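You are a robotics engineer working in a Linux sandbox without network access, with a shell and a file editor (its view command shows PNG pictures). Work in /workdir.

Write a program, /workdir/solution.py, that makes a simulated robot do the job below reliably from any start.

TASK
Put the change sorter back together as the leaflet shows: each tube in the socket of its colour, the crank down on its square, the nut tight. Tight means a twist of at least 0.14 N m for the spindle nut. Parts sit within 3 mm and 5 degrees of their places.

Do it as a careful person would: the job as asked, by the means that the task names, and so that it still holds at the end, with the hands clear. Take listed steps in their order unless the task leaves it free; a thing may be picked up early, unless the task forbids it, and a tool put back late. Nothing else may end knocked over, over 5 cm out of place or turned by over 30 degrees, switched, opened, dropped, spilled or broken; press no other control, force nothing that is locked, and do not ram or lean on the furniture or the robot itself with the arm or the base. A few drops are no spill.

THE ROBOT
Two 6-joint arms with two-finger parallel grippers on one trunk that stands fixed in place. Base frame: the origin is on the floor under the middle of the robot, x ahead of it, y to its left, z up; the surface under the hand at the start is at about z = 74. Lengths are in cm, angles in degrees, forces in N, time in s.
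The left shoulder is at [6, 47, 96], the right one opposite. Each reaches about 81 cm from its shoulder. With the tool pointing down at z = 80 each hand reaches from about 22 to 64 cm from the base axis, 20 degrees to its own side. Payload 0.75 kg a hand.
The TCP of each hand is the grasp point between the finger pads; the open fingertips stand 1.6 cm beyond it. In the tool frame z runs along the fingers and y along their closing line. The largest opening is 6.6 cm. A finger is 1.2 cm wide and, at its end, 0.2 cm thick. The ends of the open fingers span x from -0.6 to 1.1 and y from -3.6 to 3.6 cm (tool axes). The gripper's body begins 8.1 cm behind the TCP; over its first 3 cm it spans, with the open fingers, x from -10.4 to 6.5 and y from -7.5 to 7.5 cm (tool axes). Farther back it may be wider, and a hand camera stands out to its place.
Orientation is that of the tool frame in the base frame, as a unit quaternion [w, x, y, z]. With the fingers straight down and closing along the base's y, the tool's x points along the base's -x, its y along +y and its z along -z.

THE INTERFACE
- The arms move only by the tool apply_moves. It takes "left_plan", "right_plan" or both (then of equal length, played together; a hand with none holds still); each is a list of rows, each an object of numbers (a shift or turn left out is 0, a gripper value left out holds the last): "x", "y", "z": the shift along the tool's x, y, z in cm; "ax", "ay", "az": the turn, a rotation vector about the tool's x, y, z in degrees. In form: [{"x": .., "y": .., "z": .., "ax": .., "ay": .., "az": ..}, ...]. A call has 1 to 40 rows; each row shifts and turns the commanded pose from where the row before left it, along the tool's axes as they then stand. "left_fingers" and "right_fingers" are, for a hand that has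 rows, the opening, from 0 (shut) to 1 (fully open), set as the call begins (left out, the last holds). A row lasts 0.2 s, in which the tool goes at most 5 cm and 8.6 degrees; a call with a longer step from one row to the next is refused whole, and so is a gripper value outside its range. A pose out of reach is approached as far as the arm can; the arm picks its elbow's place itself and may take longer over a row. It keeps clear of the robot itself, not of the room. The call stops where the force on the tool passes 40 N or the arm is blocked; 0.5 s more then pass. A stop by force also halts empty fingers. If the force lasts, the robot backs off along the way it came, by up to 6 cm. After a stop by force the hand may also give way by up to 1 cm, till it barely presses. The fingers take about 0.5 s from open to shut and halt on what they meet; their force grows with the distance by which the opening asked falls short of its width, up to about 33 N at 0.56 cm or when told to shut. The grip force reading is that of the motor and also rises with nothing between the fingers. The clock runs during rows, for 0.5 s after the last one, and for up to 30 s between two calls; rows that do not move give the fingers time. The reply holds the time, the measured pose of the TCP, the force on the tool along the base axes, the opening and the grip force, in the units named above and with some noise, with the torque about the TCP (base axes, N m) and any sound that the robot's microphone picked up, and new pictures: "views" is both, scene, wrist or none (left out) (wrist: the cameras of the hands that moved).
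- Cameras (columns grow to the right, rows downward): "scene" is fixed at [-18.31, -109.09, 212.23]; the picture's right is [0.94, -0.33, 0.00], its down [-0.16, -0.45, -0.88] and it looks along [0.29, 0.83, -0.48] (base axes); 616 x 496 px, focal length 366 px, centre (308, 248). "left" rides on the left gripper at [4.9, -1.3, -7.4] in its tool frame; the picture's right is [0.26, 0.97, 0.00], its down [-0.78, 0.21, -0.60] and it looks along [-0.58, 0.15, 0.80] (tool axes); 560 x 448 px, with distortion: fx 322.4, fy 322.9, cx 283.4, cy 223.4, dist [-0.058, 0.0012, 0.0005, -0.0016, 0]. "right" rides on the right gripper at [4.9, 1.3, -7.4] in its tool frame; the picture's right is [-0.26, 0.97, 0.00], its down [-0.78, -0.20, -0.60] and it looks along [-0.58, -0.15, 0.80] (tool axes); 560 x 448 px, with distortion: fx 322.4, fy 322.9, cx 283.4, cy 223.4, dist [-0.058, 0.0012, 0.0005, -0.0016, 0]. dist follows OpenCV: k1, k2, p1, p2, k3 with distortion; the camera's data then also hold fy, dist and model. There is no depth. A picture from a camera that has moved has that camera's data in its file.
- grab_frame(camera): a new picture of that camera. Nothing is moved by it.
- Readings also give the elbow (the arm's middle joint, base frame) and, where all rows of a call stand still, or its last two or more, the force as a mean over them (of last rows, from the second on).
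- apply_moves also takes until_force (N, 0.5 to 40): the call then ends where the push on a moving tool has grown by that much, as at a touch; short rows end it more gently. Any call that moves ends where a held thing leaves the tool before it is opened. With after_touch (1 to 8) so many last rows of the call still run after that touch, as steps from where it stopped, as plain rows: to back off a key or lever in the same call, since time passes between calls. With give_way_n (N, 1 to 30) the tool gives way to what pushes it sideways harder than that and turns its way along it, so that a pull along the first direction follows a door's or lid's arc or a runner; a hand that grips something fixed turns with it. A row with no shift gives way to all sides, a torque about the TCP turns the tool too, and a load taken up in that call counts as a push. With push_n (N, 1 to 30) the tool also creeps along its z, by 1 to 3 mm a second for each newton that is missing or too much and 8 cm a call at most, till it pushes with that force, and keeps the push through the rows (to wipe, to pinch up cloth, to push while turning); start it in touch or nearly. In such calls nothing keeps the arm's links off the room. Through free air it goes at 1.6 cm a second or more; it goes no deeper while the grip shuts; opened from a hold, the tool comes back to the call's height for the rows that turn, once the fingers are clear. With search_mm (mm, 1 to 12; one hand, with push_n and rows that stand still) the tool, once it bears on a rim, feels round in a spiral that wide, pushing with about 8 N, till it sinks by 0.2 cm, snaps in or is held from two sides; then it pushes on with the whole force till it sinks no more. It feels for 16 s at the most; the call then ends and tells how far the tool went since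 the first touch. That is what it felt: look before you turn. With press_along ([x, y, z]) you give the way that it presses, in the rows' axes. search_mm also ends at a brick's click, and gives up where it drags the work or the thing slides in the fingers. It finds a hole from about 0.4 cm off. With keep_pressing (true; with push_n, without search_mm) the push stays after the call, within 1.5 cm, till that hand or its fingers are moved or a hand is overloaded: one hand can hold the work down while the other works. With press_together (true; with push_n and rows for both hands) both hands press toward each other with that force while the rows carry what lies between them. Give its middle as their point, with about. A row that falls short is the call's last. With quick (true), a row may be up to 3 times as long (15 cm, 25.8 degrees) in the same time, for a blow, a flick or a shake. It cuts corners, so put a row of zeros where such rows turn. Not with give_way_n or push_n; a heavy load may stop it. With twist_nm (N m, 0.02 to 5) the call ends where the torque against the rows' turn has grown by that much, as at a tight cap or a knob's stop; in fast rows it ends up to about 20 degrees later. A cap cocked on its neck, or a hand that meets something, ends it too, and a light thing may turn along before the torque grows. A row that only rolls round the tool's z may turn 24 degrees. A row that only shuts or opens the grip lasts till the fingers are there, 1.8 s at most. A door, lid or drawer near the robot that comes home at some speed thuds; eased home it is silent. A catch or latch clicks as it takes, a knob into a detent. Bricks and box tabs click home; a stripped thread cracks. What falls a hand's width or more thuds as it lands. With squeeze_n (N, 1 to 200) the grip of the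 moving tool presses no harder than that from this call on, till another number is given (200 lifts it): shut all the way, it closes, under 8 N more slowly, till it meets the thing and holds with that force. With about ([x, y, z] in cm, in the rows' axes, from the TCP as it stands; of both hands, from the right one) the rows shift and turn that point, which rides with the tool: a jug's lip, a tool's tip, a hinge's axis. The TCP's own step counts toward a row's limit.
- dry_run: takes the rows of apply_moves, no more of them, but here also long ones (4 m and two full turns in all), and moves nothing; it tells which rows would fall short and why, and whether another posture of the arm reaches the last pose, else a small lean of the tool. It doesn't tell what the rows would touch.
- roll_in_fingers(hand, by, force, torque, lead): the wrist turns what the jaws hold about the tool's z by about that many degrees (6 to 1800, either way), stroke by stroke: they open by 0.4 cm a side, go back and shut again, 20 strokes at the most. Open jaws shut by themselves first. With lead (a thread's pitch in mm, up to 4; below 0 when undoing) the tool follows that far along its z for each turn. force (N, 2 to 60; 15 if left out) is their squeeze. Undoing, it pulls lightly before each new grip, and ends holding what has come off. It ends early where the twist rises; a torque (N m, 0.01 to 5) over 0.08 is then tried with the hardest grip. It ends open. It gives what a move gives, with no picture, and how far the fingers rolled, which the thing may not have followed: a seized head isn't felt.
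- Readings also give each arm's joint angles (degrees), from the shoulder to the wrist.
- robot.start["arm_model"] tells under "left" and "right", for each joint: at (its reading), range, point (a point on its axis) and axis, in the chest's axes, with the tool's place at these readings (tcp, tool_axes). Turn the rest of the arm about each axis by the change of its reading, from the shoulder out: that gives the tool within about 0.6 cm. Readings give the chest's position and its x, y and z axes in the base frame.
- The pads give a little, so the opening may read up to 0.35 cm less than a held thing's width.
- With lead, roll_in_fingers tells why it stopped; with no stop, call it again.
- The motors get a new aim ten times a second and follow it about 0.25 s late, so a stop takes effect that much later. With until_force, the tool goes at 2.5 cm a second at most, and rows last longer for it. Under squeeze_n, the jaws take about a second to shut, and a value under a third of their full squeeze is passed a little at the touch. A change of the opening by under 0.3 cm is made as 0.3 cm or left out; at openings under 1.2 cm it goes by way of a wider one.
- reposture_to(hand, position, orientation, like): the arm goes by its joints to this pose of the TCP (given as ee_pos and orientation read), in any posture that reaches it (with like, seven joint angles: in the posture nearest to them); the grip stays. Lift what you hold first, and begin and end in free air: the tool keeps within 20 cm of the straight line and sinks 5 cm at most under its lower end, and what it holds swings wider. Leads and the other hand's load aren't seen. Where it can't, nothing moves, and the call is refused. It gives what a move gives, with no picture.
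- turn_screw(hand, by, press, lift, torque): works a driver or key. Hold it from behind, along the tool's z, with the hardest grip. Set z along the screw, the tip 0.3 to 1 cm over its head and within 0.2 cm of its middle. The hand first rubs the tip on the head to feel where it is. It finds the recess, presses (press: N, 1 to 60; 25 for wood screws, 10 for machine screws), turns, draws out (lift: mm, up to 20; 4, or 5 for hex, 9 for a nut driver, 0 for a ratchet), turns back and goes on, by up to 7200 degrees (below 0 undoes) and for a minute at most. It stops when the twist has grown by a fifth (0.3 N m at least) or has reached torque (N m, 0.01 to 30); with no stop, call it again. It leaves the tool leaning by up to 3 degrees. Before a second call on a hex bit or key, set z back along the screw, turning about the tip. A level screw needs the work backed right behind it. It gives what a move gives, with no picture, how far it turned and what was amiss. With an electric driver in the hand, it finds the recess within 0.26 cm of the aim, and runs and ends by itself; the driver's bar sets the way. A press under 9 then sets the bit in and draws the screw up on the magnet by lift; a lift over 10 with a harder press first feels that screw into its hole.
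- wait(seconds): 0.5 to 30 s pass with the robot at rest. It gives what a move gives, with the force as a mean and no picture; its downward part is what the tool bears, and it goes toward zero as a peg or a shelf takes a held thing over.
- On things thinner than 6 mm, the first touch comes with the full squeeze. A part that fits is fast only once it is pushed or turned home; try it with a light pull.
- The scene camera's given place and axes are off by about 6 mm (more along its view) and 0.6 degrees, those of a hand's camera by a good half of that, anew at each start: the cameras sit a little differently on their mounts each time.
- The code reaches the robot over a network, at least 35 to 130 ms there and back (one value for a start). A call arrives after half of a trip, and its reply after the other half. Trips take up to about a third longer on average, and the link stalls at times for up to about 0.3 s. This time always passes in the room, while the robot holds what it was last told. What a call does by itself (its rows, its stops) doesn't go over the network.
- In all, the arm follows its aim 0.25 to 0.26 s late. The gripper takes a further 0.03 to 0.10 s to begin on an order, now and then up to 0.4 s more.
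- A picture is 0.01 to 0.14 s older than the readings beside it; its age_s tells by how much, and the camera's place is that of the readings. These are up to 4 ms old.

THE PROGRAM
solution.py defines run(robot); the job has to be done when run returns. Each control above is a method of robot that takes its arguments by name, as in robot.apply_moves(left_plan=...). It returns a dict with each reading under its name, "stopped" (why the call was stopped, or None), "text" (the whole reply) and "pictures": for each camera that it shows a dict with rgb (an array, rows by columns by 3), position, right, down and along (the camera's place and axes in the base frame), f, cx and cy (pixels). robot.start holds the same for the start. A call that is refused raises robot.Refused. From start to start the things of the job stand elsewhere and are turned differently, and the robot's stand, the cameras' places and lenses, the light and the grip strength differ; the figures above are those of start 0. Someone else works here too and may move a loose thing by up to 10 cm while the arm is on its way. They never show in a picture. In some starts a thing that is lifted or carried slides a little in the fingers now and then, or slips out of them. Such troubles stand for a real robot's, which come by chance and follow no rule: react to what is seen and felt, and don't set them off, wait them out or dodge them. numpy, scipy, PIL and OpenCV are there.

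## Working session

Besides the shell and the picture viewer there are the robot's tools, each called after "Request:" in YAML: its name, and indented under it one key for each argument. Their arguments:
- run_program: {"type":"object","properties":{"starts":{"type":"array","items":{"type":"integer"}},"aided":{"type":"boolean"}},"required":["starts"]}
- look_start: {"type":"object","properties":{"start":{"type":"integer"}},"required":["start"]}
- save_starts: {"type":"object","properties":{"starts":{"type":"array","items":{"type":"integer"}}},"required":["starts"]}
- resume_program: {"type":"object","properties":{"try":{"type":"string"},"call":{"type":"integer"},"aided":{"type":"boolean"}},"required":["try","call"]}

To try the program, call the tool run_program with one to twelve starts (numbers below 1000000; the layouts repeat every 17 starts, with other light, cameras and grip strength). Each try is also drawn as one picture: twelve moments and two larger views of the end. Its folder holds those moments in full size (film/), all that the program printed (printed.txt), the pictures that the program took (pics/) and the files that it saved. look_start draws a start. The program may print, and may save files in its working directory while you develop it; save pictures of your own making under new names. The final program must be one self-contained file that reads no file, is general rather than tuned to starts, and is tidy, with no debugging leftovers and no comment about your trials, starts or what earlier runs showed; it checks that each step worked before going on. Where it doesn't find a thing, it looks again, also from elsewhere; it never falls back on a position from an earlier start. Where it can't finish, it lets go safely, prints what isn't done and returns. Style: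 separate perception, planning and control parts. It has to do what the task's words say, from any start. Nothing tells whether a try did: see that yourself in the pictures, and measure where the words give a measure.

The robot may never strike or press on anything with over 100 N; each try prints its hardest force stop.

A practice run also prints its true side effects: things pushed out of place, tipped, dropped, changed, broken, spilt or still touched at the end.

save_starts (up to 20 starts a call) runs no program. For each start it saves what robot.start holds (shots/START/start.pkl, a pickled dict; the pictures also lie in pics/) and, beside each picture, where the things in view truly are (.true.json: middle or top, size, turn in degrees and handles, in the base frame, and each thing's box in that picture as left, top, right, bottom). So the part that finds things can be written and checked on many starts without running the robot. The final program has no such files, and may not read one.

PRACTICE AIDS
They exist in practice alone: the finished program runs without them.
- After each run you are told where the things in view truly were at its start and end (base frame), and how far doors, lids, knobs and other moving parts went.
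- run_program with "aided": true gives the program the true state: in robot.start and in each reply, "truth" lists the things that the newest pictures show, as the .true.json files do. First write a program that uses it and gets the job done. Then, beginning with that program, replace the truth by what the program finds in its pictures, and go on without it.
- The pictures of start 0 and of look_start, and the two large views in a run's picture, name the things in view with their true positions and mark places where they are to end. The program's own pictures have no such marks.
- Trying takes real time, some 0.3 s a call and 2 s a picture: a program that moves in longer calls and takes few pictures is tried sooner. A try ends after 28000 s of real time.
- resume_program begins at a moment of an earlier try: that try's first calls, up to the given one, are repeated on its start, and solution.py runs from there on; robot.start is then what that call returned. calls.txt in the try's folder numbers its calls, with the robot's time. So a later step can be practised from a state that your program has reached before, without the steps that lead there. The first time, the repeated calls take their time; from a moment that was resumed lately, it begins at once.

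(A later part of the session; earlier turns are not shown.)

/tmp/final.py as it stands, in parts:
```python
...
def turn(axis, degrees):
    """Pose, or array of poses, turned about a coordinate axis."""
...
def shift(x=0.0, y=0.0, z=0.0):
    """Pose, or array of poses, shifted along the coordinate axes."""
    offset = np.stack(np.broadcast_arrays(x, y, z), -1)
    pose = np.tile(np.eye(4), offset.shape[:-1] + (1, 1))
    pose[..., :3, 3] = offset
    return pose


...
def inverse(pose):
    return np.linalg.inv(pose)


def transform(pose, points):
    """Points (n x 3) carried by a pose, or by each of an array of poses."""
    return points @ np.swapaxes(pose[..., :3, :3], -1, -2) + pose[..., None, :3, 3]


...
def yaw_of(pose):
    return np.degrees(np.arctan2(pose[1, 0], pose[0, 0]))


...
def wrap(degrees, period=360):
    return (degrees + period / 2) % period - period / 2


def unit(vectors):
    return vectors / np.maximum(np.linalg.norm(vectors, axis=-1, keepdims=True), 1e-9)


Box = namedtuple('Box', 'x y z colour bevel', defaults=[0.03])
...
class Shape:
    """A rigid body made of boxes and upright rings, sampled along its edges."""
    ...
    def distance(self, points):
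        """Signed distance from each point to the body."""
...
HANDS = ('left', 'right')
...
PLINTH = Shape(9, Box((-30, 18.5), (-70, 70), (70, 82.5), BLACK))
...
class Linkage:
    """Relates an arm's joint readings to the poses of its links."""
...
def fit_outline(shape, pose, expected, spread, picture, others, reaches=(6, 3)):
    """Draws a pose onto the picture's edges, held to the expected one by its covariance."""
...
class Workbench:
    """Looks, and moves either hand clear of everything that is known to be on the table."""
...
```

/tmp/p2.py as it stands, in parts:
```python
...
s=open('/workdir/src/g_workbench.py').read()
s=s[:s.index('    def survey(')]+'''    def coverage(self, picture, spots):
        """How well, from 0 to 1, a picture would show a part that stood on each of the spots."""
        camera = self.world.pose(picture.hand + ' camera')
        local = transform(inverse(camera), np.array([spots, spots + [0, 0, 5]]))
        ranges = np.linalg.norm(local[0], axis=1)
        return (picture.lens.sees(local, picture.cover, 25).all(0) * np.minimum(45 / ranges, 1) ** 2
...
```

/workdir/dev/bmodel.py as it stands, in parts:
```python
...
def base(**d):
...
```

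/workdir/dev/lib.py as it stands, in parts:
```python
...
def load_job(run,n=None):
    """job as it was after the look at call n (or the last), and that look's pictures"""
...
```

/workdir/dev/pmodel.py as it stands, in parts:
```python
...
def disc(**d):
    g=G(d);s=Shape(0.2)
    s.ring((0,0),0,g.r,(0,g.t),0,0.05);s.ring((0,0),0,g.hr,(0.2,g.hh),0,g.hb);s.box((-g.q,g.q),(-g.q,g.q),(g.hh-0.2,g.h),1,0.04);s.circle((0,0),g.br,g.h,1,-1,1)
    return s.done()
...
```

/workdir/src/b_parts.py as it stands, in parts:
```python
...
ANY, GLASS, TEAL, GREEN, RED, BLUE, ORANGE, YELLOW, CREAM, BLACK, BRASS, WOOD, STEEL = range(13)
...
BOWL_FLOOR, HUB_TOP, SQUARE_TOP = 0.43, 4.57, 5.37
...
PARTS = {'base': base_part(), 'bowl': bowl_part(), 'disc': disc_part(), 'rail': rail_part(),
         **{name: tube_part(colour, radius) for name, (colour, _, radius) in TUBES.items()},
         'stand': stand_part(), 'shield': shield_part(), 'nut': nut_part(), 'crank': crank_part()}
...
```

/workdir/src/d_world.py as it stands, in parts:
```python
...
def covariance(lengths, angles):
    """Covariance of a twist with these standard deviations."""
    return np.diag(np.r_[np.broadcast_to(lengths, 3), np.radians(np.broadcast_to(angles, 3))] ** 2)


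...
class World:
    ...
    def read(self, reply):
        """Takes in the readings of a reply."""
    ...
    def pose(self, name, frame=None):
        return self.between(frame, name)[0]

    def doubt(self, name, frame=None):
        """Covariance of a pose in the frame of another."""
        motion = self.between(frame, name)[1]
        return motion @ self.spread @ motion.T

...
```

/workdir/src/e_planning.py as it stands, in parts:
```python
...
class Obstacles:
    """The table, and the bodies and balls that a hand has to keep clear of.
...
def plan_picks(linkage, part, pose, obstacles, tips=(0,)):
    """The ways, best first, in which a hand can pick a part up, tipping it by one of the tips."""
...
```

View /workdir/v/a.png

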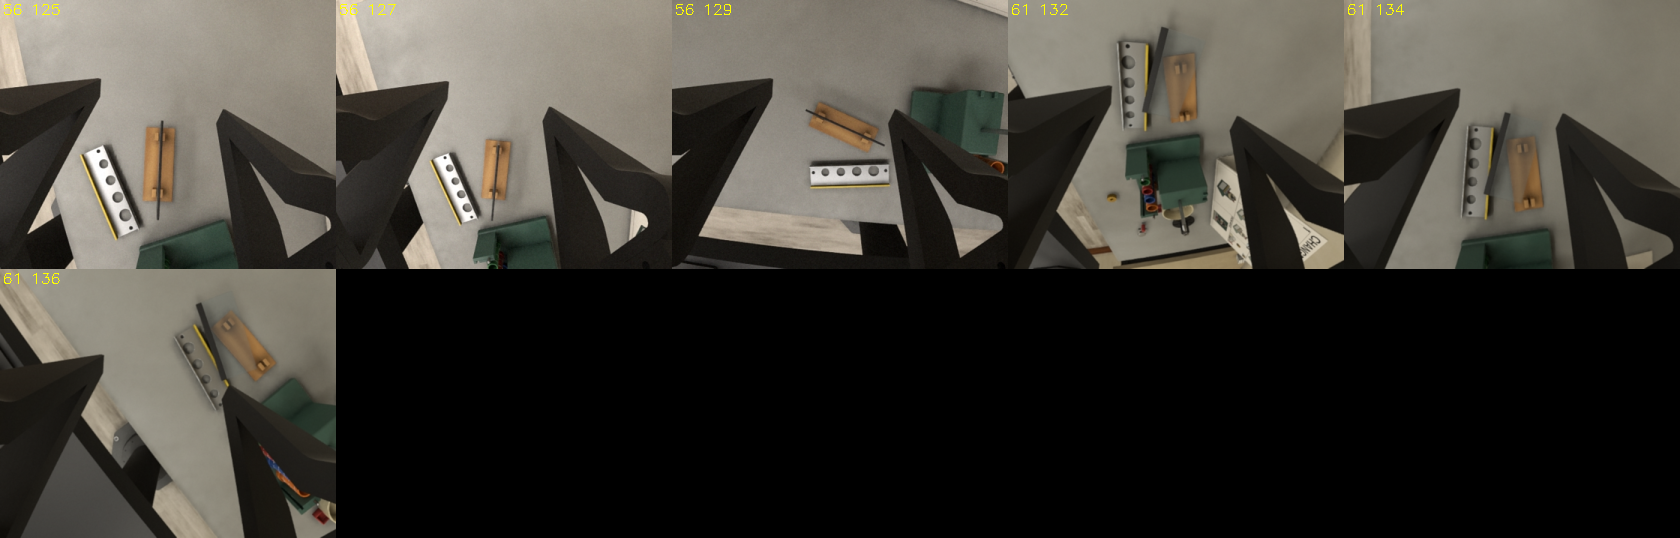

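View /workdir/runs/035_start81/film.png

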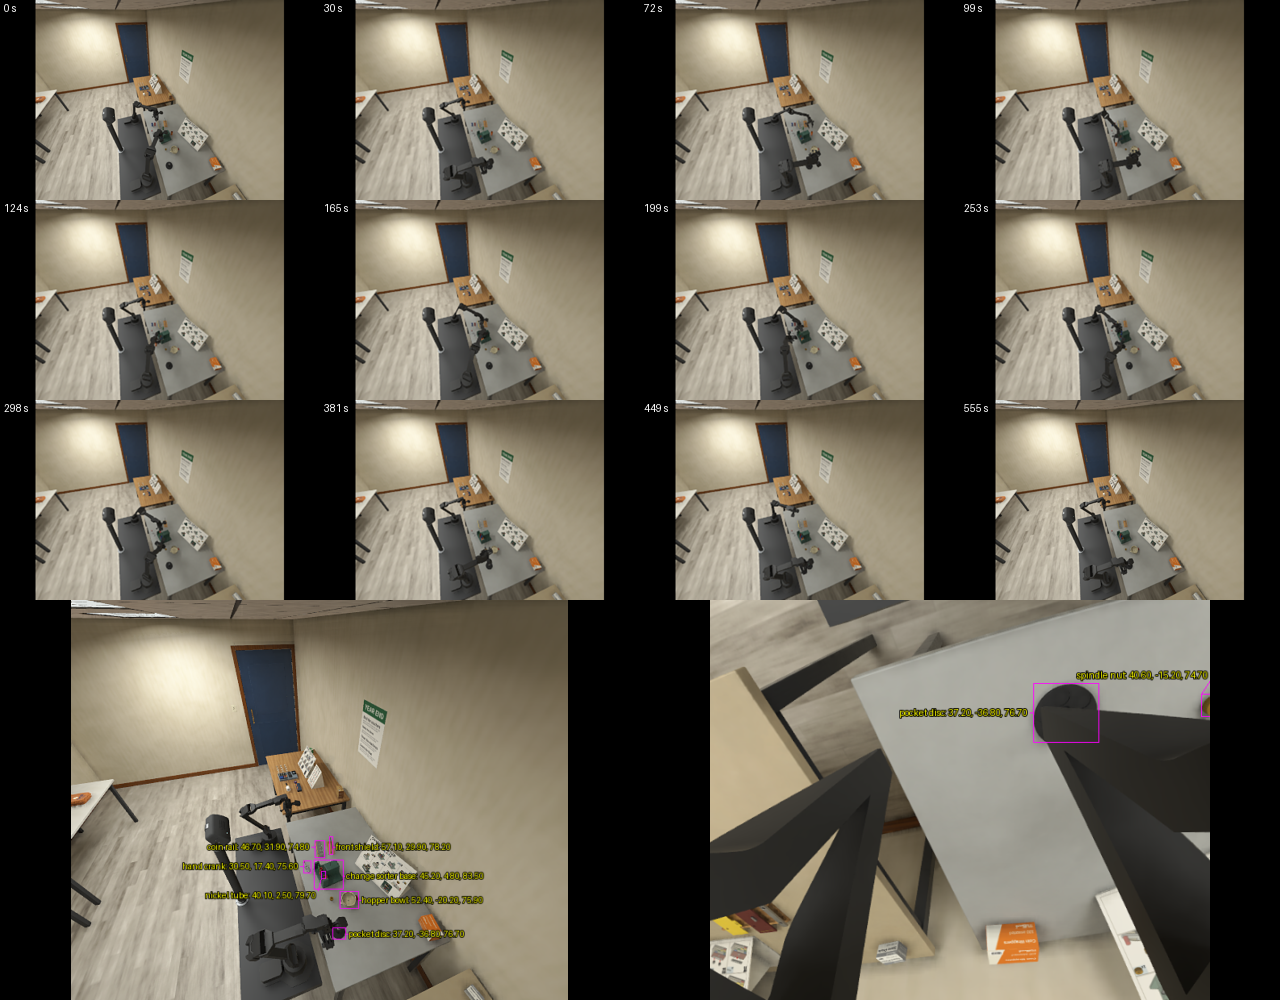

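```bash
cd /workdir; cp -r src src_old8; cat dev/t_fall.py dev/t_map.py dev/t_drag.py dev/sub.py; cat src/a_geometry.py | sed -n 1,223p
```

```text
from lib import *
LK=[Linkage(h) for h in HANDS];rng=np.random.default_rng(0)
def scene(s,name):
    W=layout(s);W.pop('leaflet',None);home=W[name]
    for n in SEATS:
        if n==name: break
        W[n]=W[SEATS[n].host]@SEATS[n].pose
    return W,home,Obstacles(74,[(PARTS[k].shape,T) for k,T in W.items() if k!=name]+[(Workbench.LEAFLET,shift(z=74)),(PLINTH,np.eye(4))])
def fallen(s,name,roll):
    W,home,ob=scene(s,name);sh=PARTS[name].shape
    while True:
        xy=home[:2,3]+rng.uniform(0,1)*(W['base'][:2,3]-home[:2,3])+rng.normal(0,5,2)
        T=shift(*xy,74)@turn('z',rng.uniform(0,360))@sh.resting([roll])[0]
        P=transform(T,sh.samples)
        if Obstacles(0,ob.bodies).clearance(P,0)>0 and P[:,0].min()>20: return W,T,ob
if __name__=='__main__':
  for name,roll in eval(sys.argv[1]):
    o=[];t=time.time()
    for s in list(range(17))*int(sys.argv[2]):
        W,T,ob=fallen(s,name,roll);seat=SEATS[name];task=(LK,PARTS[name],T,W[seat.host],seat,ob)
        d=plan_transfer(*task);r=plan_righting(LK,PARTS[name]._replace(grasps=[*PARTS[name].grasps,*PARTS[name].righting.grasps]),T,ob,rng)
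        o.append((d.cost,r.cost*(-1 if r.hand and lean_of(r.seat.stance)>60 else 1)))
    o=np.array(o);print(name,roll,'direct %.2f right %.2f any %.2f'%(*np.isfinite(o).mean(0),np.isfinite(o).any(1).mean()),np.round(o.T,0),'%.1fs'%((time.time()-t)/len(o)),flush=True)
from lib import *
LK=[Linkage(h) for h in HANDS]
def costs(T):
    W={'base':T};out=[]
    for n,seat in SEATS.items():
        ob=Obstacles(74,[(PARTS[k].shape,U) for k,U in W.items()])
        c=[(seat_costs(L,PARTS[n].grasps,W[seat.host],seat,ob)[0].min(1)+[g.cost for g in PARTS[n].grasps]).min() for L in LK]
        out.append(min(c));W[n]=W[seat.host]@seat.pose
    return np.array(out)
if __name__=='__main__':
  for x,y in eval(sys.argv[1]):
    for yaw in eval(sys.argv[2]):
        t=time.time();print(x,y,yaw,costs(shift(x,y,74)@turn('z',yaw)).round(),'%.0fs'%(time.time()-t),flush=True)
from t_plan import *
for s in map(int,sys.argv[1:]):
    b,W,job=setup(s,0);t=time.time();line='%2d order %s %.0fs'%(s,''.join(n[0] for n in plan_order(LK,W['base'])),time.time()-t)
    y=yaw_of(W['base']);W['base']=W['base']@turn('z',90*round((90-y)/90))
    for k in range(5):
        T=W['base'];line+=' (%.0f %.0f %.0f: %.0f)'%(*T[:2,3],yaw_of(T),facing_to_spare(T));t=time.time()
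        if facing_to_spare(T)>0: break
        loose={n:W[n] for n in SEATS if n!='shield'};d=plan_drag(LK,T,loose,b.obstacles(['base',*loose]))
        if d.places is None: line+=' NONE';break
        line+=' %s n%d lean%.0f c%.0f %s %.0fs'%(d.transfer.hand[0],len(d.places),180-lean_of(d.transfer.grasp.pose),d.transfer.cost,d.blockers,time.time()-t)
        if d.blockers:
            n=d.blockers[0];ob=b.obstacles([n]);ob.bodies+=[(PARTS['base'].shape,p@DOWN) for p in d.places[::-3]]
            tr=plan_righting(LK,PARTS[n],W[n],ob,b.random)
            if tr.hand: W[n]=shift(z=74)@tr.seat.pose;line+=' moved to %s c%.0f'%(W[n][:2,3],tr.cost)
            else: line+=' NOROOM'
        else: W['base']=d.places[-3]
    from t_tab import strain
    print(line,'strain %.0f %s'%strain(W['base']),flush=True)
def sub(p,*pairs):
    p='/workdir/src/'+p if '/' not in p else p
    s=open(p).read()
    for a,b in pairs:
        assert s.count(a)==1,(p,a,s.count(a))
        s=s.replace(a,b)
    open(p,'w').write(s)
"""Puts the change sorter together: tubes, shield, rail, bowl, disc, crank, nut.

Lengths are in cm and angles in degrees. A pose is a 4 x 4 matrix; a twist is a
shift followed by a rotation vector in radians.
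"""
from collections import namedtuple
from itertools import permutations, product

import cv2
import numpy as np
from scipy.spatial.transform import Rotation


# =============================================================================
# Geometry
# =============================================================================

def turn(axis, degrees):
    """Pose, or array of poses, turned about a coordinate axis."""
    angle = np.radians(degrees)
    i, j = {'x': (1, 2), 'y': (2, 0), 'z': (0, 1)}[axis]
    pose = np.tile(np.eye(4), np.shape(angle) + (1, 1))
    pose[..., i, i] = pose[..., j, j] = np.cos(angle)
    pose[..., j, i] = np.sin(angle)
    pose[..., i, j] = -np.sin(angle)
    return pose


def shift(x=0.0, y=0.0, z=0.0):
    """Pose, or array of poses, shifted along the coordinate axes."""
    offset = np.stack(np.broadcast_arrays(x, y, z), -1)
    pose = np.tile(np.eye(4), offset.shape[:-1] + (1, 1))
    pose[..., :3, 3] = offset
    return pose


DOWN = turn('y', 180)


def inverse(pose):
    return np.linalg.inv(pose)


def transform(pose, points):
    """Points (n x 3) carried by a pose, or by each of an array of poses."""
    return points @ np.swapaxes(pose[..., :3, :3], -1, -2) + pose[..., None, :3, 3]


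def about(point, pose):
    """A turn, or array of turns, about this point in place of the origin."""
    return shift(*point) @ pose @ shift(*np.negative(point))


def twist_pose(twist):
    pose = shift(*twist[:3])
    pose[:3, :3] = cv2.Rodrigues(np.array(twist[3:], float))[0]
    return pose


def pose_twist(pose):
    return np.r_[pose[:3, 3], Rotation.from_matrix(pose[:3, :3]).as_rotvec()]


def adjoint(pose):
    """Matrix that takes a twist from the axes of a pose to those of its parent."""
    rotation = pose[:3, :3]
    matrix = np.zeros((6, 6))
    matrix[:3, :3] = matrix[3:, 3:] = rotation
    matrix[:3, 3:] = np.cross(pose[:3, 3], rotation.T).T
    return matrix


def gap(first, second):
    """Distance and angle between two poses."""
    twist = pose_twist(inverse(first) @ second)
    return np.linalg.norm(twist[:3]), np.degrees(np.linalg.norm(twist[3:]))


def yaw_of(pose):
    return np.degrees(np.arctan2(pose[1, 0], pose[0, 0]))


def lean_of(pose):
    """Angle between the z axis of a pose and the vertical."""
    return np.degrees(np.arccos(np.clip(pose[..., 2, 2], -1, 1)))


def wrap(degrees, period=360):
    return (degrees + period / 2) % period - period / 2


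def unit(vectors):
    return vectors / np.maximum(np.linalg.norm(vectors, axis=-1, keepdims=True), 1e-9)


Box = namedtuple('Box', 'x y z colour bevel', defaults=[0.03])
Ring = namedtuple('Ring', 'centre inner outer z colour bevel', defaults=[0.03])
Hole = namedtuple('Hole', 'centre radius z')
Outline = namedtuple('Outline', 'points tangents outward rim colours probes')


class Shape:
    """A rigid body made of boxes and upright rings, sampled along its edges."""

    def __init__(self, step, *pieces):
        self.step = step
        self.edges, self.walls, self.boxes, self.rings = [], [], [], []
        for piece in pieces:
            {Box: self._add_box, Ring: self._add_ring, Hole: self._add_hole}[type(piece)](*piece)
        self.edges = np.vstack(self.edges)
        self.walls = np.vstack(self.walls or [np.zeros((0, 5))])
        self.boxes = np.reshape(self.boxes, (-1, 8))
        self.rings = np.reshape(self.rings, (-1, 7))
        points = self.edges[:, :3]
        self.low, self.high = points.min(0), points.max(0)
        self.centre, self.radius = (self.low + self.high) / 2, np.linalg.norm(self.high - self.low) / 2
        self.samples = points[np.unique(np.round(points / 1.3), axis=0, return_index=True)[1]]

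    def _stations(self, low, high):
        count = max(1, round((high - low) / self.step))
        return low + (np.arange(count) + 0.5) / count * (high - low)

    def _add_edge(self, points, tangent, first_normal, second_normal, bevel, colour):
        vectors = np.broadcast_arrays(points, tangent, first_normal, second_normal)
        self.edges.append(np.hstack([*vectors, np.tile([bevel, colour], (len(points), 1))]))

    def _add_box(self, x, y, z, colour, bevel):
        limits, axes = np.sort([x, y, z], axis=1).astype(float), np.eye(3)
        self.boxes.append([*limits[:, 0], *limits[:, 1], bevel, colour])
        for along, i, j in product(range(3), (0, 1), (0, 1)):
            u, v = (along + 1) % 3, (along + 2) % 3
            low, high = limits[along]
            if high - low >= 0.35:
                points = (self._stations(low + bevel, high - bevel)[:, None] * axes[along]
                          + limits[u, i] * axes[u] + limits[v, j] * axes[v])
                self._add_edge(points, axes[along], (2 * i - 1) * axes[u], (2 * j - 1) * axes[v],
                               bevel, colour)

    def _add_circle(self, centre, radius, z, up, outward, bevel, colour):
        count = max(14, round(2 * np.pi * radius / self.step))
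        radial = turn('z', np.arange(count) * 360 / count)[:, :3, 0]
        self._add_edge(np.r_[centre, z] + radius * radial, np.cross([0, 0, 1], radial),
                       [0, 0, up], outward * radial, bevel, colour)

    def _add_ring(self, centre, inner, outer, z, colour, bevel):
        self.rings.append([*centre, *z, inner, outer, bevel])
        for level, up in zip(z, (-1, 1)):
            self._add_circle(centre, outer, level, up, 1, bevel, colour)
            if inner > 0:
                self._add_circle(centre, inner, level, up, -1, 0, ANY)
        levels = self._stations(z[0] + bevel, z[1] - bevel)
        self.walls.append([[*centre, level, outer, colour] for level in levels])

    def _add_hole(self, centre, radius, z):
        self._add_circle(centre, radius, z, 1, -1, 0, ANY)

    def outline(self, eye):
        """Edge points that face the eye; rim marks those on a silhouette."""
        points, tangents, first, second, bevel, colours = np.split(self.edges, [3, 6, 9, 12, 13], 1)
        sight = unit(eye - points)
        faces = np.stack([(first * sight).sum(1) > 0, (second * sight).sum(1) > 0])
        rim, facing = faces[0] != faces[1], faces.any(0)
        middle = unit(first + second)
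        outward = unit(np.cross(tangents, sight))
        outward *= np.sign((outward * middle).sum(1, keepdims=True))
        points = points + bevel * (np.where(rim[:, None], outward, middle) - first - second)
        probes = points + (0.04 + 0.3 * bevel) * middle
        groups = [[column[facing] for column in (points, tangents, outward, rim, colours[:, 0], probes)]]

        offset = eye[:2] - self.walls[:, :2]
        ratio = self.walls[:, 3] / np.maximum(np.linalg.norm(offset, axis=1), 1e-6)
        walls, offset, ratio = self.walls[ratio < 0.83], offset[ratio < 0.83], ratio[ratio < 0.83]
        for side in (-1, 1):
            angle = np.arctan2(offset[:, 1], offset[:, 0]) + side * np.arccos(ratio)
            outward = np.c_[np.cos(angle), np.sin(angle), 0 * angle]
            points = walls[:, :3] + walls[:, 3:4] * outward
            groups.append([points, np.tile([0, 0, 1.0], (len(walls), 1)), outward,
                           np.ones(len(walls), bool), walls[:, 4], points + 0.04 * outward])
        return Outline(*map(np.concatenate, zip(*groups)))

    def hides(self, points, eye):
        """Which of the points this body hides from the eye."""
        ray = eye - points
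        ray[np.abs(ray) < 1e-9] = 1e-9
        hidden = np.zeros(len(points), bool)
        for box in self.boxes[self.boxes[:, 7] != GLASS]:
            inset = 0.3 * box[6]
            low, high = (box[:3] + inset - points) / ray, (box[3:6] - inset - points) / ray
            hidden |= (np.maximum(np.minimum(low, high).max(1), 0)
                       < np.minimum(np.maximum(low, high).min(1), 1))
        a = (ray[:, :2] ** 2).sum(1)
        for x, y, bottom, top, inner, outer, bevel in self.rings:
            offset = points[:, :2] - [x, y]
            b, c = (offset * ray[:, :2]).sum(1), (offset ** 2).sum(1)
            root = np.sqrt(np.maximum(b * b - a * (c - outer ** 2), 0))
            low = (bottom + 0.3 * bevel - points[:, 2]) / ray[:, 2]
            high = (top - 0.3 * bevel - points[:, 2]) / ray[:, 2]
            enter = np.maximum(np.maximum(np.minimum(low, high), (-b - root) / a), 0)
            leave = np.minimum(np.minimum(np.maximum(low, high), (-b + root) / a), 1)
            widest = np.maximum(a * enter ** 2 + 2 * b * enter, a * leave ** 2 + 2 * b * leave) + c
            hidden |= (enter < leave) & (widest > inner ** 2)
        return hidden

    def resting(self, angles):
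        """Poses of the body, over the origin of a floor, rolled about x by each of the angles."""
        poses = about((0, 0, self.centre[2]), turn('x', np.array(angles, float)))
        return shift(z=-transform(poses, self.edges[:, :3])[..., 2].min(-1)) @ poses

    def distance(self, points):
        """Signed distance from each point to the body."""
        def outside(excess):
            return np.linalg.norm(np.maximum(excess, 0), axis=1) + np.minimum(excess.max(1), 0)

        nearest = np.full(len(points), np.inf)
        for box in self.boxes:
            nearest = np.minimum(nearest, outside(np.maximum(box[:3] - points, points - box[3:6])))
        for x, y, bottom, top, inner, outer, _ in self.rings:
            radial = np.hypot(points[:, 0] - x, points[:, 1] - y)
            excess = np.c_[np.maximum(radial - outer, inner - radial if inner else -outer),
                           np.maximum(bottom - points[:, 2], points[:, 2] - top)]
            nearest = np.minimum(nearest, outside(excess))
        return nearest
```

```bash
cd /workdir; cat > dev/t_square.py <<'E'
from lib import *
import re
SQ=Shape(0.1, Box((-0.9, 0.9), (-0.9, 0.9), (HUB_TOP, SQUARE_TOP), STEEL))
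def scan(j,pic):
    w=j.world;cam=pic.hand+' camera';pose=w.pose('disc',cam);spread=w.doubt('disc',cam)+covariance(0.06,(0.3,0.3,2))
    others=j.bench.vision.others(pic,'disc',pose)
    S=[fit_outline(SQ,g,g,spread,pic,others) for g in pose@turn('z',np.arange(-45,45,6))]
    S=[(s.edges,wrap(yaw_of(inverse(pose)@s.pose),90),s.shown) for s in S if s]
    if not S: return 'none'
    b=max(S);r=max([s for s in S if abs(wrap(s[1]-b[1],90))>7],default=(0,0,0))
    eye=inverse(pose@shift(z=5))[:3,3]
    return '%s d%.0f sl%.0f best %.2f at %5.1f shown %.2f; rival %.2f at %5.1f'%(pic.hand[0],np.linalg.norm(eye),np.degrees(np.arccos(unit(eye)[2])),*b,*r[:2])
for d in sorted(sum([glob.glob('/workdir/runs/%s*'%a) for a in sys.argv[1:]],[])):
    if not os.path.exists(d+'/rec.pkl'): continue
    L=open(d+'/log.txt').read();m=re.search(r'(?m)^ *(\d+) +\d+ released disc.*\n.*done disc',L)
    if not m: continue
    try: j,p=load_job(d,int(m.group(1)))
    except Exception as e: print(d,e);continue
    print(d[-12:],'landings',len(re.findall('landed crank',L)),' | '.join(scan(j,pic) for pic in p),flush=True)
E
time python3 dev/t_square.py 045 041 038
```

```text
041_start340 landings 1 l d19 sl64 best 0.58 at  -2.3 shown 0.91; rival 0.52 at   7.6 | r d15 sl63 best 0.65 at   0.6 shown 0.93; rival 0.46 at -13.7
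041_start342 landings 4 l d27 sl87 best 0.66 at   1.6 shown 0.93; rival 0.62 at  19.5 | r d14 sl29 best 0.74 at   0.4 shown 0.94; rival 0.38 at  12.1
041_start343 landings 10 l d24 sl79 best 0.71 at  -2.4 shown 0.93; rival 0.65 at   8.5 | r d15 sl77 best 0.70 at   1.5 shown 0.93; rival 0.60 at  -5.7
041_start344 landings 2 l d24 sl85 best 0.67 at  -9.2 shown 0.92; rival 0.66 at   3.1 | r d15 sl50 best 0.69 at  -0.3 shown 0.93; rival 0.39 at -11.8
041_start345 landings 2 l d22 sl79 best 0.65 at   1.6 shown 0.93; rival 0.60 at  -7.0 | r d14 sl43 best 0.64 at   0.5 shown 0.93; rival 0.29 at -12.3
041_start347 landings 1 l d25 sl86 best 0.82 at  -2.5 shown 0.92; rival 0.68 at   7.8 | r d16 sl57 best 0.64 at  -1.1 shown 0.93; rival 0.45 at -12.8
041_start348 landings 3 l d24 sl78 best 0.67 at   2.4 shown 0.93; rival 0.59 at  14.1 | r d15 sl59 best 0.71 at  -1.2 shown 0.93; rival 0.46 at -12.5
041_start349 landings 3 l d22 sl75 best 0.47 at   2.1 shown 0.93; rival 0.43 at   9.2 | r d15 sl62 best 0.65 at  -0.4 shown 0.93; rival 0.41 at  14.1
041_start350 landings 5 l d24 sl82 best 0.77 at  -1.7 shown 0.93; rival 0.70 at   7.9 | r d15 sl63 best 0.69 at   0.7 shown 0.93; rival 0.49 at  -6.5
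041_start351 landings 1 l d21 sl73 best 0.66 at   2.1 shown 0.93; rival 0.56 at  -8.1 | r d16 sl74 best 0.62 at   1.0 shown 0.93; rival 0.40 at  14.4
045_start352 landings 4 l d15 sl50 best 0.81 at  -0.4 shown 0.93; rival 0.38 at  12.0 | r d25 sl72 best 0.73 at   2.4 shown 0.92; rival 0.68 at  -8.3
045_start353 landings 1 l d20 sl76 best 0.69 at  -1.5 shown 0.93; rival 0.59 at   7.8 | r d15 sl60 best 0.63 at  -1.3 shown 0.93; rival 0.45 at   6.9
045_start354 landings 2 l d23 sl86 best 0.79 at  -1.9 shown 0.93; rival 0.75 at   8.8 | r d15 sl59 best 0.67 at   0.8 shown 0.93; rival 0.36 at -13.0
045_start355 landings 2 l d15 sl63 best 0.71 at   0.6 shown 0.93; rival 0.52 at  -6.4 | r d23 sl75 best 0.50 at   1.8 shown 0.93; rival 0.47 at  -7.6
045_start357 landings 7 l d20 sl58 best 0.53 at  -2.3 shown 0.63; rival 0.47 at   7.8 | r d15 sl61 best 0.65 at  -1.5 shown 0.93; rival 0.44 at -13.7
045_start358 landings 1 l d25 sl73 best 0.61 at   2.7 shown 0.93; rival 0.51 at  -8.3 | r d16 sl65 best 0.70 at  -0.5 shown 0.93; rival 0.42 at  13.6
045_start359 landings 13 l d22 sl72 best 0.56 at   2.0 shown 0.93; rival 0.41 at  -8.6 | r d15 sl32 best 0.77 at  -0.4 shown 0.94; rival 0.38 at -12.4
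045_start360 landings 5 l d21 sl75 best 0.73 at   3.0 shown 0.92; rival 0.64 at  -7.0 | r d16 sl69 best 0.69 at  -0.5 shown 0.93; rival 0.43 at  14.2
045_start361 landings 3 l d18 sl62 best 0.65 at   1.2 shown 0.93; rival 0.52 at  -6.7 | r d15 sl50 best 0.74 at  -0.4 shown 0.93; rival 0.40 at  12.9
045_start362 landings 25 l d21 sl88 best 0.72 at   9.6 shown 0.92; rival 0.57 at  25.2 | r d14 sl43 best 0.71 at  14.2 shown 0.93; rival 0.42 at  23.5
real	0m33.856s
user	0m32.457s
sys	0m1.244s
```

```bash
cd /workdir; cat dev/landstat.py; python3 dev/landstat.py 2>&1 | tail -30; for r in 045_start359 041_start343 045_start357 045_start360; do echo $r; grep "aimed crank\|landed crank\|pick crank" runs/$r/log.txt | cut -c1-100; done
```

```text
import re,glob,sys,collections,numpy as np
D=collections.defaultdict(list)
for d in sorted(sum([glob.glob('/workdir/runs/%s*'%p) for p in sys.argv[1:]],[])):
    for l in open(d+'/log.txt'):
        m=re.search(r'landed (.*) (\d+) \[(.*)\] ([-0-9.]+) (True|False)',l)
        if m: D[m[1].split()[-1]].append((float(m[4]),m[5]=='True',int(m[2])))
for n,v in D.items():
    v=np.array(v);f=v[v[:,1]==0,0]
    print(n,'tries',len(v),'ok',int(v[:,1].sum()),'first-try %.2f'%v[v[:,2]==0,1].mean(),'partial(<-.14)',(f<-.14).sum(),np.sort(f[f<-.1]))
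045_start359
214  499 pick crank right 2.50 lean 10 tip 0 disc
231  538 aimed crank [-0.23 0.18 1.40 | -3.4 -3.2 -0.0]
233  542 landed crank 0 [-0.11 0.07 0.87 | 0.1 0.3 0.2] 0.07 False
236  546 aimed crank [-0.14 0.11 1.33 | -3.6 -3.5 -0.1]
238  550 landed crank 1 [-0.07 0.15 0.89 | 0.3 0.4 0.0] 0.09 False
241  555 aimed crank [-0.14 0.24 1.27 | -3.4 -3.5 -0.6]
243  558 landed crank 2 [-0.00 0.03 0.88 | -0.0 0.3 -0.9] 0.08 False
247  564 aimed crank [0.09 -0.00 1.15 | -3.7 -4.0 0.4]
249  568 landed crank 3 [0.09 0.09 0.89 | -0.0 1.1 0.5] 0.09 False
252  573 aimed crank [-0.12 0.27 1.36 | -3.6 -3.4 -0.5]
254  576 landed crank 4 [0.02 0.21 0.88 | -0.0 0.2 -0.5] 0.08 False
257  581 aimed crank [0.04 0.19 1.41 | -3.6 -3.6 0.9]
259  584 landed crank 5 [0.07 0.23 0.88 | 0.2 0.2 1.1] 0.08 False
263  590 aimed crank [-0.21 0.20 1.25 | -3.3 -3.5 -1.9]
265  594 landed crank 6 [-0.20 0.00 0.87 | 0.1 0.1 -1.8] 0.07 False
268  599 aimed crank [-0.13 0.13 1.24 | -3.6 -3.7 1.8]
270  602 landed crank 7 [-0.27 0.15 0.89 | 0.1 0.6 1.9] 0.09 False
280  618 aimed crank [-0.03 0.09 1.37 | -3.6 -3.6 0.1]
282  621 landed crank 0 [0.04 0.22 0.88 | 0.4 -0.1 -0.1] 0.08 False
286  627 aimed crank [-0.24 0.02 1.27 | -3.6 -3.2 -0.3]
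288  631 landed crank 1 [0.05 0.11 0.89 | 0.2 0.5 -0.2] 0.09 False
291  636 aimed crank [-0.01 -0.10 1.35 | -3.4 -3.8 0.1]
293  639 landed crank 2 [0.04 -0.15 0.85 | -0.0 0.0 0.1] 0.05 False
296  644 aimed crank [-0.05 0.14 1.28 | -3.6 -3.6 0.0]
298  647 landed crank 3 [0.01 0.18 0.88 | 0.1 0.4 -0.1] 0.08 False
301  652 aimed crank [-0.08 -0.12 1.17 | -3.7 -3.4 -2.5]
303  655 landed crank 4 [0.18 -0.08 0.06 | 0.0 -0.7 -2.4] -0.74 True
041_start343
221  492 pick crank left 4.59 lean 25 tip 0 disc
239  536 aimed crank [0.03 -0.07 1.31 | 3.6 3.8 0.1]
241  540 landed crank 0 [0.02 -0.09 0.87 | 0.2 -0.4 0.1] 0.07 False
245  546 aimed crank [0.14 -0.09 1.44 | 3.5 3.5 -0.0]
247  549 landed crank 1 [0.06 -0.14 0.87 | -0.1 -0.7 -0.1] 0.07 False
251  555 aimed crank [0.12 -0.04 1.10 | 3.8 3.4 -0.9]
253  558 landed crank 2 [-0.00 -0.15 0.87 | 0.2 -0.4 -1.1] 0.07 False
257  564 aimed crank [0.04 -0.31 1.16 | 3.3 3.5 2.8]
259  567 landed crank 3 [-0.01 -0.26 0.87 | 0.1 -0.3 2.8] 0.07 False
263  573 aimed crank [0.01 0.21 1.37 | 3.5 3.6 -0.0]
265  576 landed crank 4 [-0.01 0.18 0.87 | -0.0 -0.5 -0.2] 0.07 False
269  582 aimed crank [0.24 -0.57 1.29 | 3.5 3.5 -0.4]
271  586 landed crank 5 [0.41 -0.40 0.88 | 0.1 -0.3 -0.5] 0.08 False
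274  590 aimed crank [0.21 -0.40 1.19 | 3.8 3.6 0.0]
276  594 landed crank 6 [0.15 -0.41 0.89 | -0.2 -0.4 -0.2] 0.09 False
280  600 aimed crank [0.11 -0.09 1.36 | 3.7 3.3 -0.3]
282  603 landed crank 7 [-0.01 -0.10 0.88 | -0.2 -0.6 -0.4] 0.08 False
293  620 aimed crank [0.13 -0.18 1.25 | 3.5 3.5 -0.1]
295  623 landed crank 0 [0.04 -0.08 0.88 | -0.0 -0.5 -0.0] 0.08 False
299  629 aimed crank [0.26 -0.16 1.27 | 3.4 3.4 -0.4]
301  632 landed crank 1 [-0.01 -0.01 0.07 | 0.1 0.3 -0.4] -0.73 True
045_start357
220  514 pick crank right 5.55 lean 40 tip 0 disc
238  556 aimed crank [0.11 0.22 1.10 | -3.6 3.7 0.1]
240  559 landed crank 0 [0.02 0.10 0.81 | 0.1 -0.3 0.1] 0.01 False
243  564 aimed crank [0.06 0.13 1.25 | -3.6 3.9 -0.1]
245  567 landed crank 1 [0.08 0.18 0.82 | 0.0 -0.3 -0.0] 0.02 False
248  572 aimed crank [0.11 0.23 1.44 | -3.4 3.4 -0.8]
250  575 landed crank 2 [0.08 0.16 0.81 | -0.0 -0.5 -0.7] 0.01 False
253  580 aimed crank [0.29 -0.05 1.26 | -3.8 3.7 0.1]
255  583 landed crank 3 [0.26 0.09 0.82 | 0.1 -0.5 0.6] 0.02 False
258  588 aimed crank [0.08 0.26 1.33 | -3.5 3.6 -0.2]
260  591 landed crank 4 [0.12 0.22 0.80 | -0.1 -0.3 -0.2] -0.00 False
264  597 aimed crank [0.44 0.39 1.59 | -3.3 3.1 1.0]
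266  600 landed crank 5 [0.27 0.23 0.81 | 0.1 -0.4 1.0] 0.01 False
270  606 aimed crank [0.07 0.22 0.83 | -3.6 3.6 -1.6]
272  609 landed crank 6 [-0.17 -0.06 0.02 | -0.4 0.6 -2.0] -0.78 True
045_start360
228  506 pick crank left 4.64 lean 30 tip 0 disc
246  554 aimed crank [0.12 -0.19 1.57 | 3.2 3.3 0.1]
248  557 landed crank 0 [0.11 -0.09 0.83 | -0.1 -0.0 -0.1] 0.03 False
252  563 aimed crank [0.38 -0.23 1.39 | 3.4 3.1 0.0]
254  566 landed crank 1 [0.15 -0.05 0.84 | -0.1 -0.2 0.2] 0.04 False
257  571 aimed crank [0.14 -0.07 1.32 | 3.7 3.6 -0.1]
259  574 landed crank 2 [0.11 0.04 0.84 | -0.2 -0.1 -0.0] 0.04 False
263  580 aimed crank [0.46 -0.00 1.29 | 3.2 3.1 0.8]
265  583 landed crank 3 [0.24 0.05 0.84 | -0.1 -0.3 0.6] 0.04 False
268  587 aimed crank [-0.05 -0.12 1.40 | 3.5 3.6 -1.9]
270  591 landed crank 4 [-0.11 0.10 0.05 | 0.2 0.1 -1.8] -0.75 True
```

```bash
cd /workdir; python3 dev/landstat.py 038 041 045 | cut -c1-250; cat dev/e12.py | head -40; python3 - <<'E'
import re,glob,numpy as np
rows=[]
for d in sorted(sum([glob.glob('/workdir/runs/%s*'%p) for p in ('035','037','038','041','045')],[])):
    if d.endswith('362') or d.endswith('332'): continue
    aim=None
    for l in open(d+'/log.txt'):
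        m=re.search(r'aimed crank \[(.*)\]',l)
        if m: aim=np.array(m[1].replace('|','').split(),float)
        m=re.search(r'landed crank (\d+) \[(.*)\] ([-0-9.]+) (True|False)',l)
        if m:
            e=np.array(m[2].replace('|','').split(),float);o=np.array([aim[4],-aim[3]]);o/=np.linalg.norm(o);p=np.array([-o[1],o[0]])
            rows.append((aim[:2]@o,aim[:2]@p,aim[2],e[:2]@o,e[:2]@p,m[4]=='True'))
R=np.array(rows);print(len(R),R[:,5].mean())
for lo,hi in ((-1,-.1),(-.1,0),(0,.07),(.07,.14),(.14,.2),(.2,.27),(.27,.35),(.35,1)):
    k=(R[:,0]>=lo)&(R[:,0]<hi);f=k&(R[:,5]==0);print('aim along',lo,hi,k.sum(),'ok %.2f'%R[k,5].mean(),'failed end along %.2f'%R[f,3].mean())
for lo,hi in ((0,.05),(.05,.1),(.1,.15),(.15,.25),(.25,1)):
    k=(abs(R[:,1])>=lo)&(abs(R[:,1])<hi);print('across',lo,hi,k.sum(),'ok %.2f'%R[k,5].mean())
for lo,hi in ((0,1.15),(1.15,1.25),(1.25,1.35),(1.35,1.45),(1.45,2)):
    k=(R[:,2]>=lo)&(R[:,2]<hi);print('z',lo,hi,k.sum(),'ok %.2f'%R[k,5].mean())
E
```

```text
tube tries 157 ok 139 first-try 0.94 partial(<-.14) 1 [-0.23]
shield tries 56 ok 33 first-try 0.83 partial(<-.14) 6 [-0.51 -0.48 -0.39 -0.35 -0.33 -0.24]
rail tries 41 ok 33 first-try 0.85 partial(<-.14) 4 [-0.57 -0.38 -0.27 -0.16 -0.14 -0.11]
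bowl tries 100 ok 75 first-try 0.77 partial(<-.14) 9 [-0.41 -0.28 -0.28 -0.24 -0.21 -0.21 -0.19 -0.18 -0.17 -0.11]
disc tries 34 ok 32 first-try 0.94 partial(<-.14) 0 []
crank tries 143 ok 31 first-try 0.26 partial(<-.14) 0 []
nut tries 64 ok 39 first-try 0.78 partial(<-.14) 2 [-0.21 -0.15 -0.13 -0.13]
def run(robot):
    c=round(robot.start['clock']);cp={257:('018_start27',122),301:('018_start20',143),79:('018_start27',29),298:('018_start22',135)}
    key=min(cp,key=lambda k:abs(k-c));j=begin(robot,cp[key]);b=j.bench;w=j.world;rng=np.random.default_rng(key)
    name=(b.held('left')+b.held('right'))[0];hand=w.holders[name];seat=SEATS[name];arm=b.arms[hand];L=w.linkages[hand];R=_G['robot']
    def at(h,aside,tilt): return j.tool_for(name,w.pose(seat.host)@j.target@shift(*aside,h)@twist_pose(np.r_[0,0,0,np.radians(tilt)]))
    try:
        w.loosen(name,w.play(name,2));b.look(*HANDS);b.look(*HANDS)
        P=w.pose(seat.host)@j.target;out=unit(np.r_[P[:2,3]-SHOULDER[hand][:2],0]@P[:3,:3])[:2];tan=np.array([-out[1],out[0]])
        for k in range(54):
            mode=k%3;e=rng.normal(0,.07,2)
            if key==257 and mode==1: mode=0
            if name=='shield':
                tilt=[np.zeros(3),np.array([0,2.,0]),np.array([6.,2,0])][mode];dip=[0,.29,.29][mode]
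                a=e+[(0,0),(-.15,0),(-.15,.15)][mode];z=e+[(0,0),(0,0),(0,-.1)][mode]-.25*out
            else:
                t=[0,6,-6][mode];tilt=np.r_[tan*t,0];dip=.06*(t!=0)
                a=e+out*[0,-.17,.17][mode];z=e+out*[-.25,-.15,-.45][mode]
            top=seat.travel+dip
            b.glide(hand,at(top+.6,a,tilt),.5,learn=False);b.look(*HANDS)
            b.glide(hand,at(top+.45,a,tilt),.5);o0=j.offset(name)
            path=L.solve(np.array([at(top+.25,a,tilt),at(top+.05,a,tilt),at(top-.15,a+(z-a)/3,tilt),at(top-.35,a+(z-a)*2/3,tilt),at(top-.6,z,tilt)]))
            arm.follow(path,learn=False);o1=j.offset(name);b.look(*HANDS);o2=j.offset(name)
            note('trial',mode,e,o0,o1,o2);R.note('trial',(mode,e,out,o0,o1,o2,seat.travel))
    except Trouble as e: note('TROUBLE',e)
    except Exception: note(_tb.format_exc())
149 0.3221476510067114
aim along -1 -0.1 1 ok 0.00 failed end along -0.13
aim along -0.1 0 7 ok 0.57 failed end along -0.09
aim along 0 0.07 12 ok 0.50 failed end along 0.07
aim along 0.07 0.14 30 ok 0.47 failed end along 0.09
aim along 0.14 0.2 37 ok 0.35 failed end along 0.11
aim along 0.2 0.27 30 ok 0.27 failed end along 0.10
aim along 0.27 0.35 23 ok 0.13 failed end along 0.15
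aim along 0.35 1 9 ok 0.00 failed end along 0.29
across 0 0.05 58 ok 0.36
across 0.05 0.1 46 ok 0.24
across 0.1 0.15 24 ok 0.42
across 0.15 0.25 15 ok 0.33
across 0.25 1 6 ok 0.17
z 0 1.15 25 ok 0.40
z 1.15 1.25 29 ok 0.34
z 1.25 1.35 51 ok 0.35
z 1.35 1.45 30 ok 0.20
z 1.45 2 14 ok 0.29
```

```bash
cd /workdir; cat > dev/t_plate.py <<'E'
from lib import *
LK=[Linkage(h) for h in HANDS]
def lying(name,x,y,yaw,pitch=0):
    """tube with its middle over (x,y) of the base, let down until it touches"""
    sh=PARTS[name].shape;B=PARTS['base'].shape
    P=np.vstack([np.c_[sh.high[0]*turn('z',np.arange(0,360,20))[:,:2,0],np.full(18,z)] for z in np.linspace(0,7.48,16)])
    T=shift(x,y,0)@turn('z',yaw)@turn('y',90+pitch)@shift(z=-3.74)
    for z in np.arange(7,1,-.05):
        Q=transform(shift(z=z)@T,P)
        if min(B.distance(Q).min(),Q[:,2].min())<0.02: return shift(z=z)@T
def best(name,base,T,extra=()):
    part=PARTS[name];anyw=part._replace(grasps=[*part.grasps,*part.righting.grasps])
    ob=Obstacles(74,[(PARTS['base'].shape,base),(Workbench.LEAFLET,shift(z=74)),(PLINTH,np.eye(4)),*extra])
    return min([p.cost for L in LK for p in plan_picks(L,anyw,base@T,ob)[:1]],default=np.inf)
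if __name__=='__main__':
    n='dime tube'
    cases={'356':(-6.3,-1.6,90,12),'side by tower':(-4.6,2,90,0),'side mid':(-6.5,2,90,0),'side edge':(-8.3,2,90,0),'across':(-7.3,2,0,0),'front':(0,-8.1,0,0),'on sockets':(0,-5.3,0,0),'across sockets':(0,-6.4,90,0)}
    for k,c in cases.items():
        T=lying(n,*c);t=time.time();print(k,T[:3,3])
        for x,y in ((52,4),(42,0)):
            print('   ',x,y,[int(min(best(n,shift(x,y,74)@turn('z',a),T),99)) for a in range(-180,180,30)],'%.0fs'%(time.time()-t),flush=True)
E
time python3 dev/t_plate.py
```

```text
356 [-6.3  -5.26  4.63]
    52 4 [99, 99, 4, 3, 3, 3, 3, 3, 3, 3, 5, 99] 6s
    42 0 [99, 99, 3, 3, 3, 3, 3, 3, 3, 3, 3, 4] 16s
side by tower [-4.6  -1.74  3.1 ]
    52 4 [99, 99, 99, 99, 99, 99, 99, 99, 99, 99, 99, 99] 6s
    42 0 [99, 99, 99, 99, 99, 99, 99, 99, 99, 99, 99, 99] 16s
side mid [-6.5  -1.74  3.1 ]
    52 4 [99, 99, 99, 99, 99, 99, 99, 99, 99, 99, 99, 99] 6s
    42 0 [99, 99, 99, 99, 99, 99, 99, 99, 99, 99, 99, 99] 15s
side edge [-8.3  -1.74  3.1 ]
    52 4 [99, 99, 4, 2, 2, 2, 2, 2, 2, 2, 4, 2] 5s
    42 0 [2, 99, 3, 2, 2, 2, 2, 2, 2, 2, 2, 2] 15s
across [-11.04   2.     3.1 ]
    52 4 [99, 99, 5, 2, 2, 2, 2, 2, 2, 2, 5, 99] 5s
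    42 0 [99, 99, 3, 2, 2, 2, 2, 2, 2, 2, 2, 6] 15s
front [-3.74 -8.1   3.2 ]
    52 4 [2, 2, 2, 2, 2, 2, 2, 3, 99, 99, 99, 3] 6s
    42 0 [2, 2, 2, 2, 2, 2, 2, 2, 3, 99, 3, 2] 15s
on sockets [-3.74 -5.3   4.15]
    52 4 [4, 3, 3, 4, 4, 3, 3, 99, 99, 99, 99, 99] 7s
    42 0 [3, 3, 4, 4, 3, 3, 4, 4, 4, 99, 99, 4] 18s
across sockets [ -0.   -10.14   4.05]
    52 4 [2, 2, 2, 2, 2, 2, 2, 3, 99, 99, 99, 2] 6s
    42 0 [2, 2, 2, 2, 2, 2, 2, 2, 3, 99, 3, 2] 17s
real	2m7.718s
user	2m3.625s
sys	0m4.052s
```

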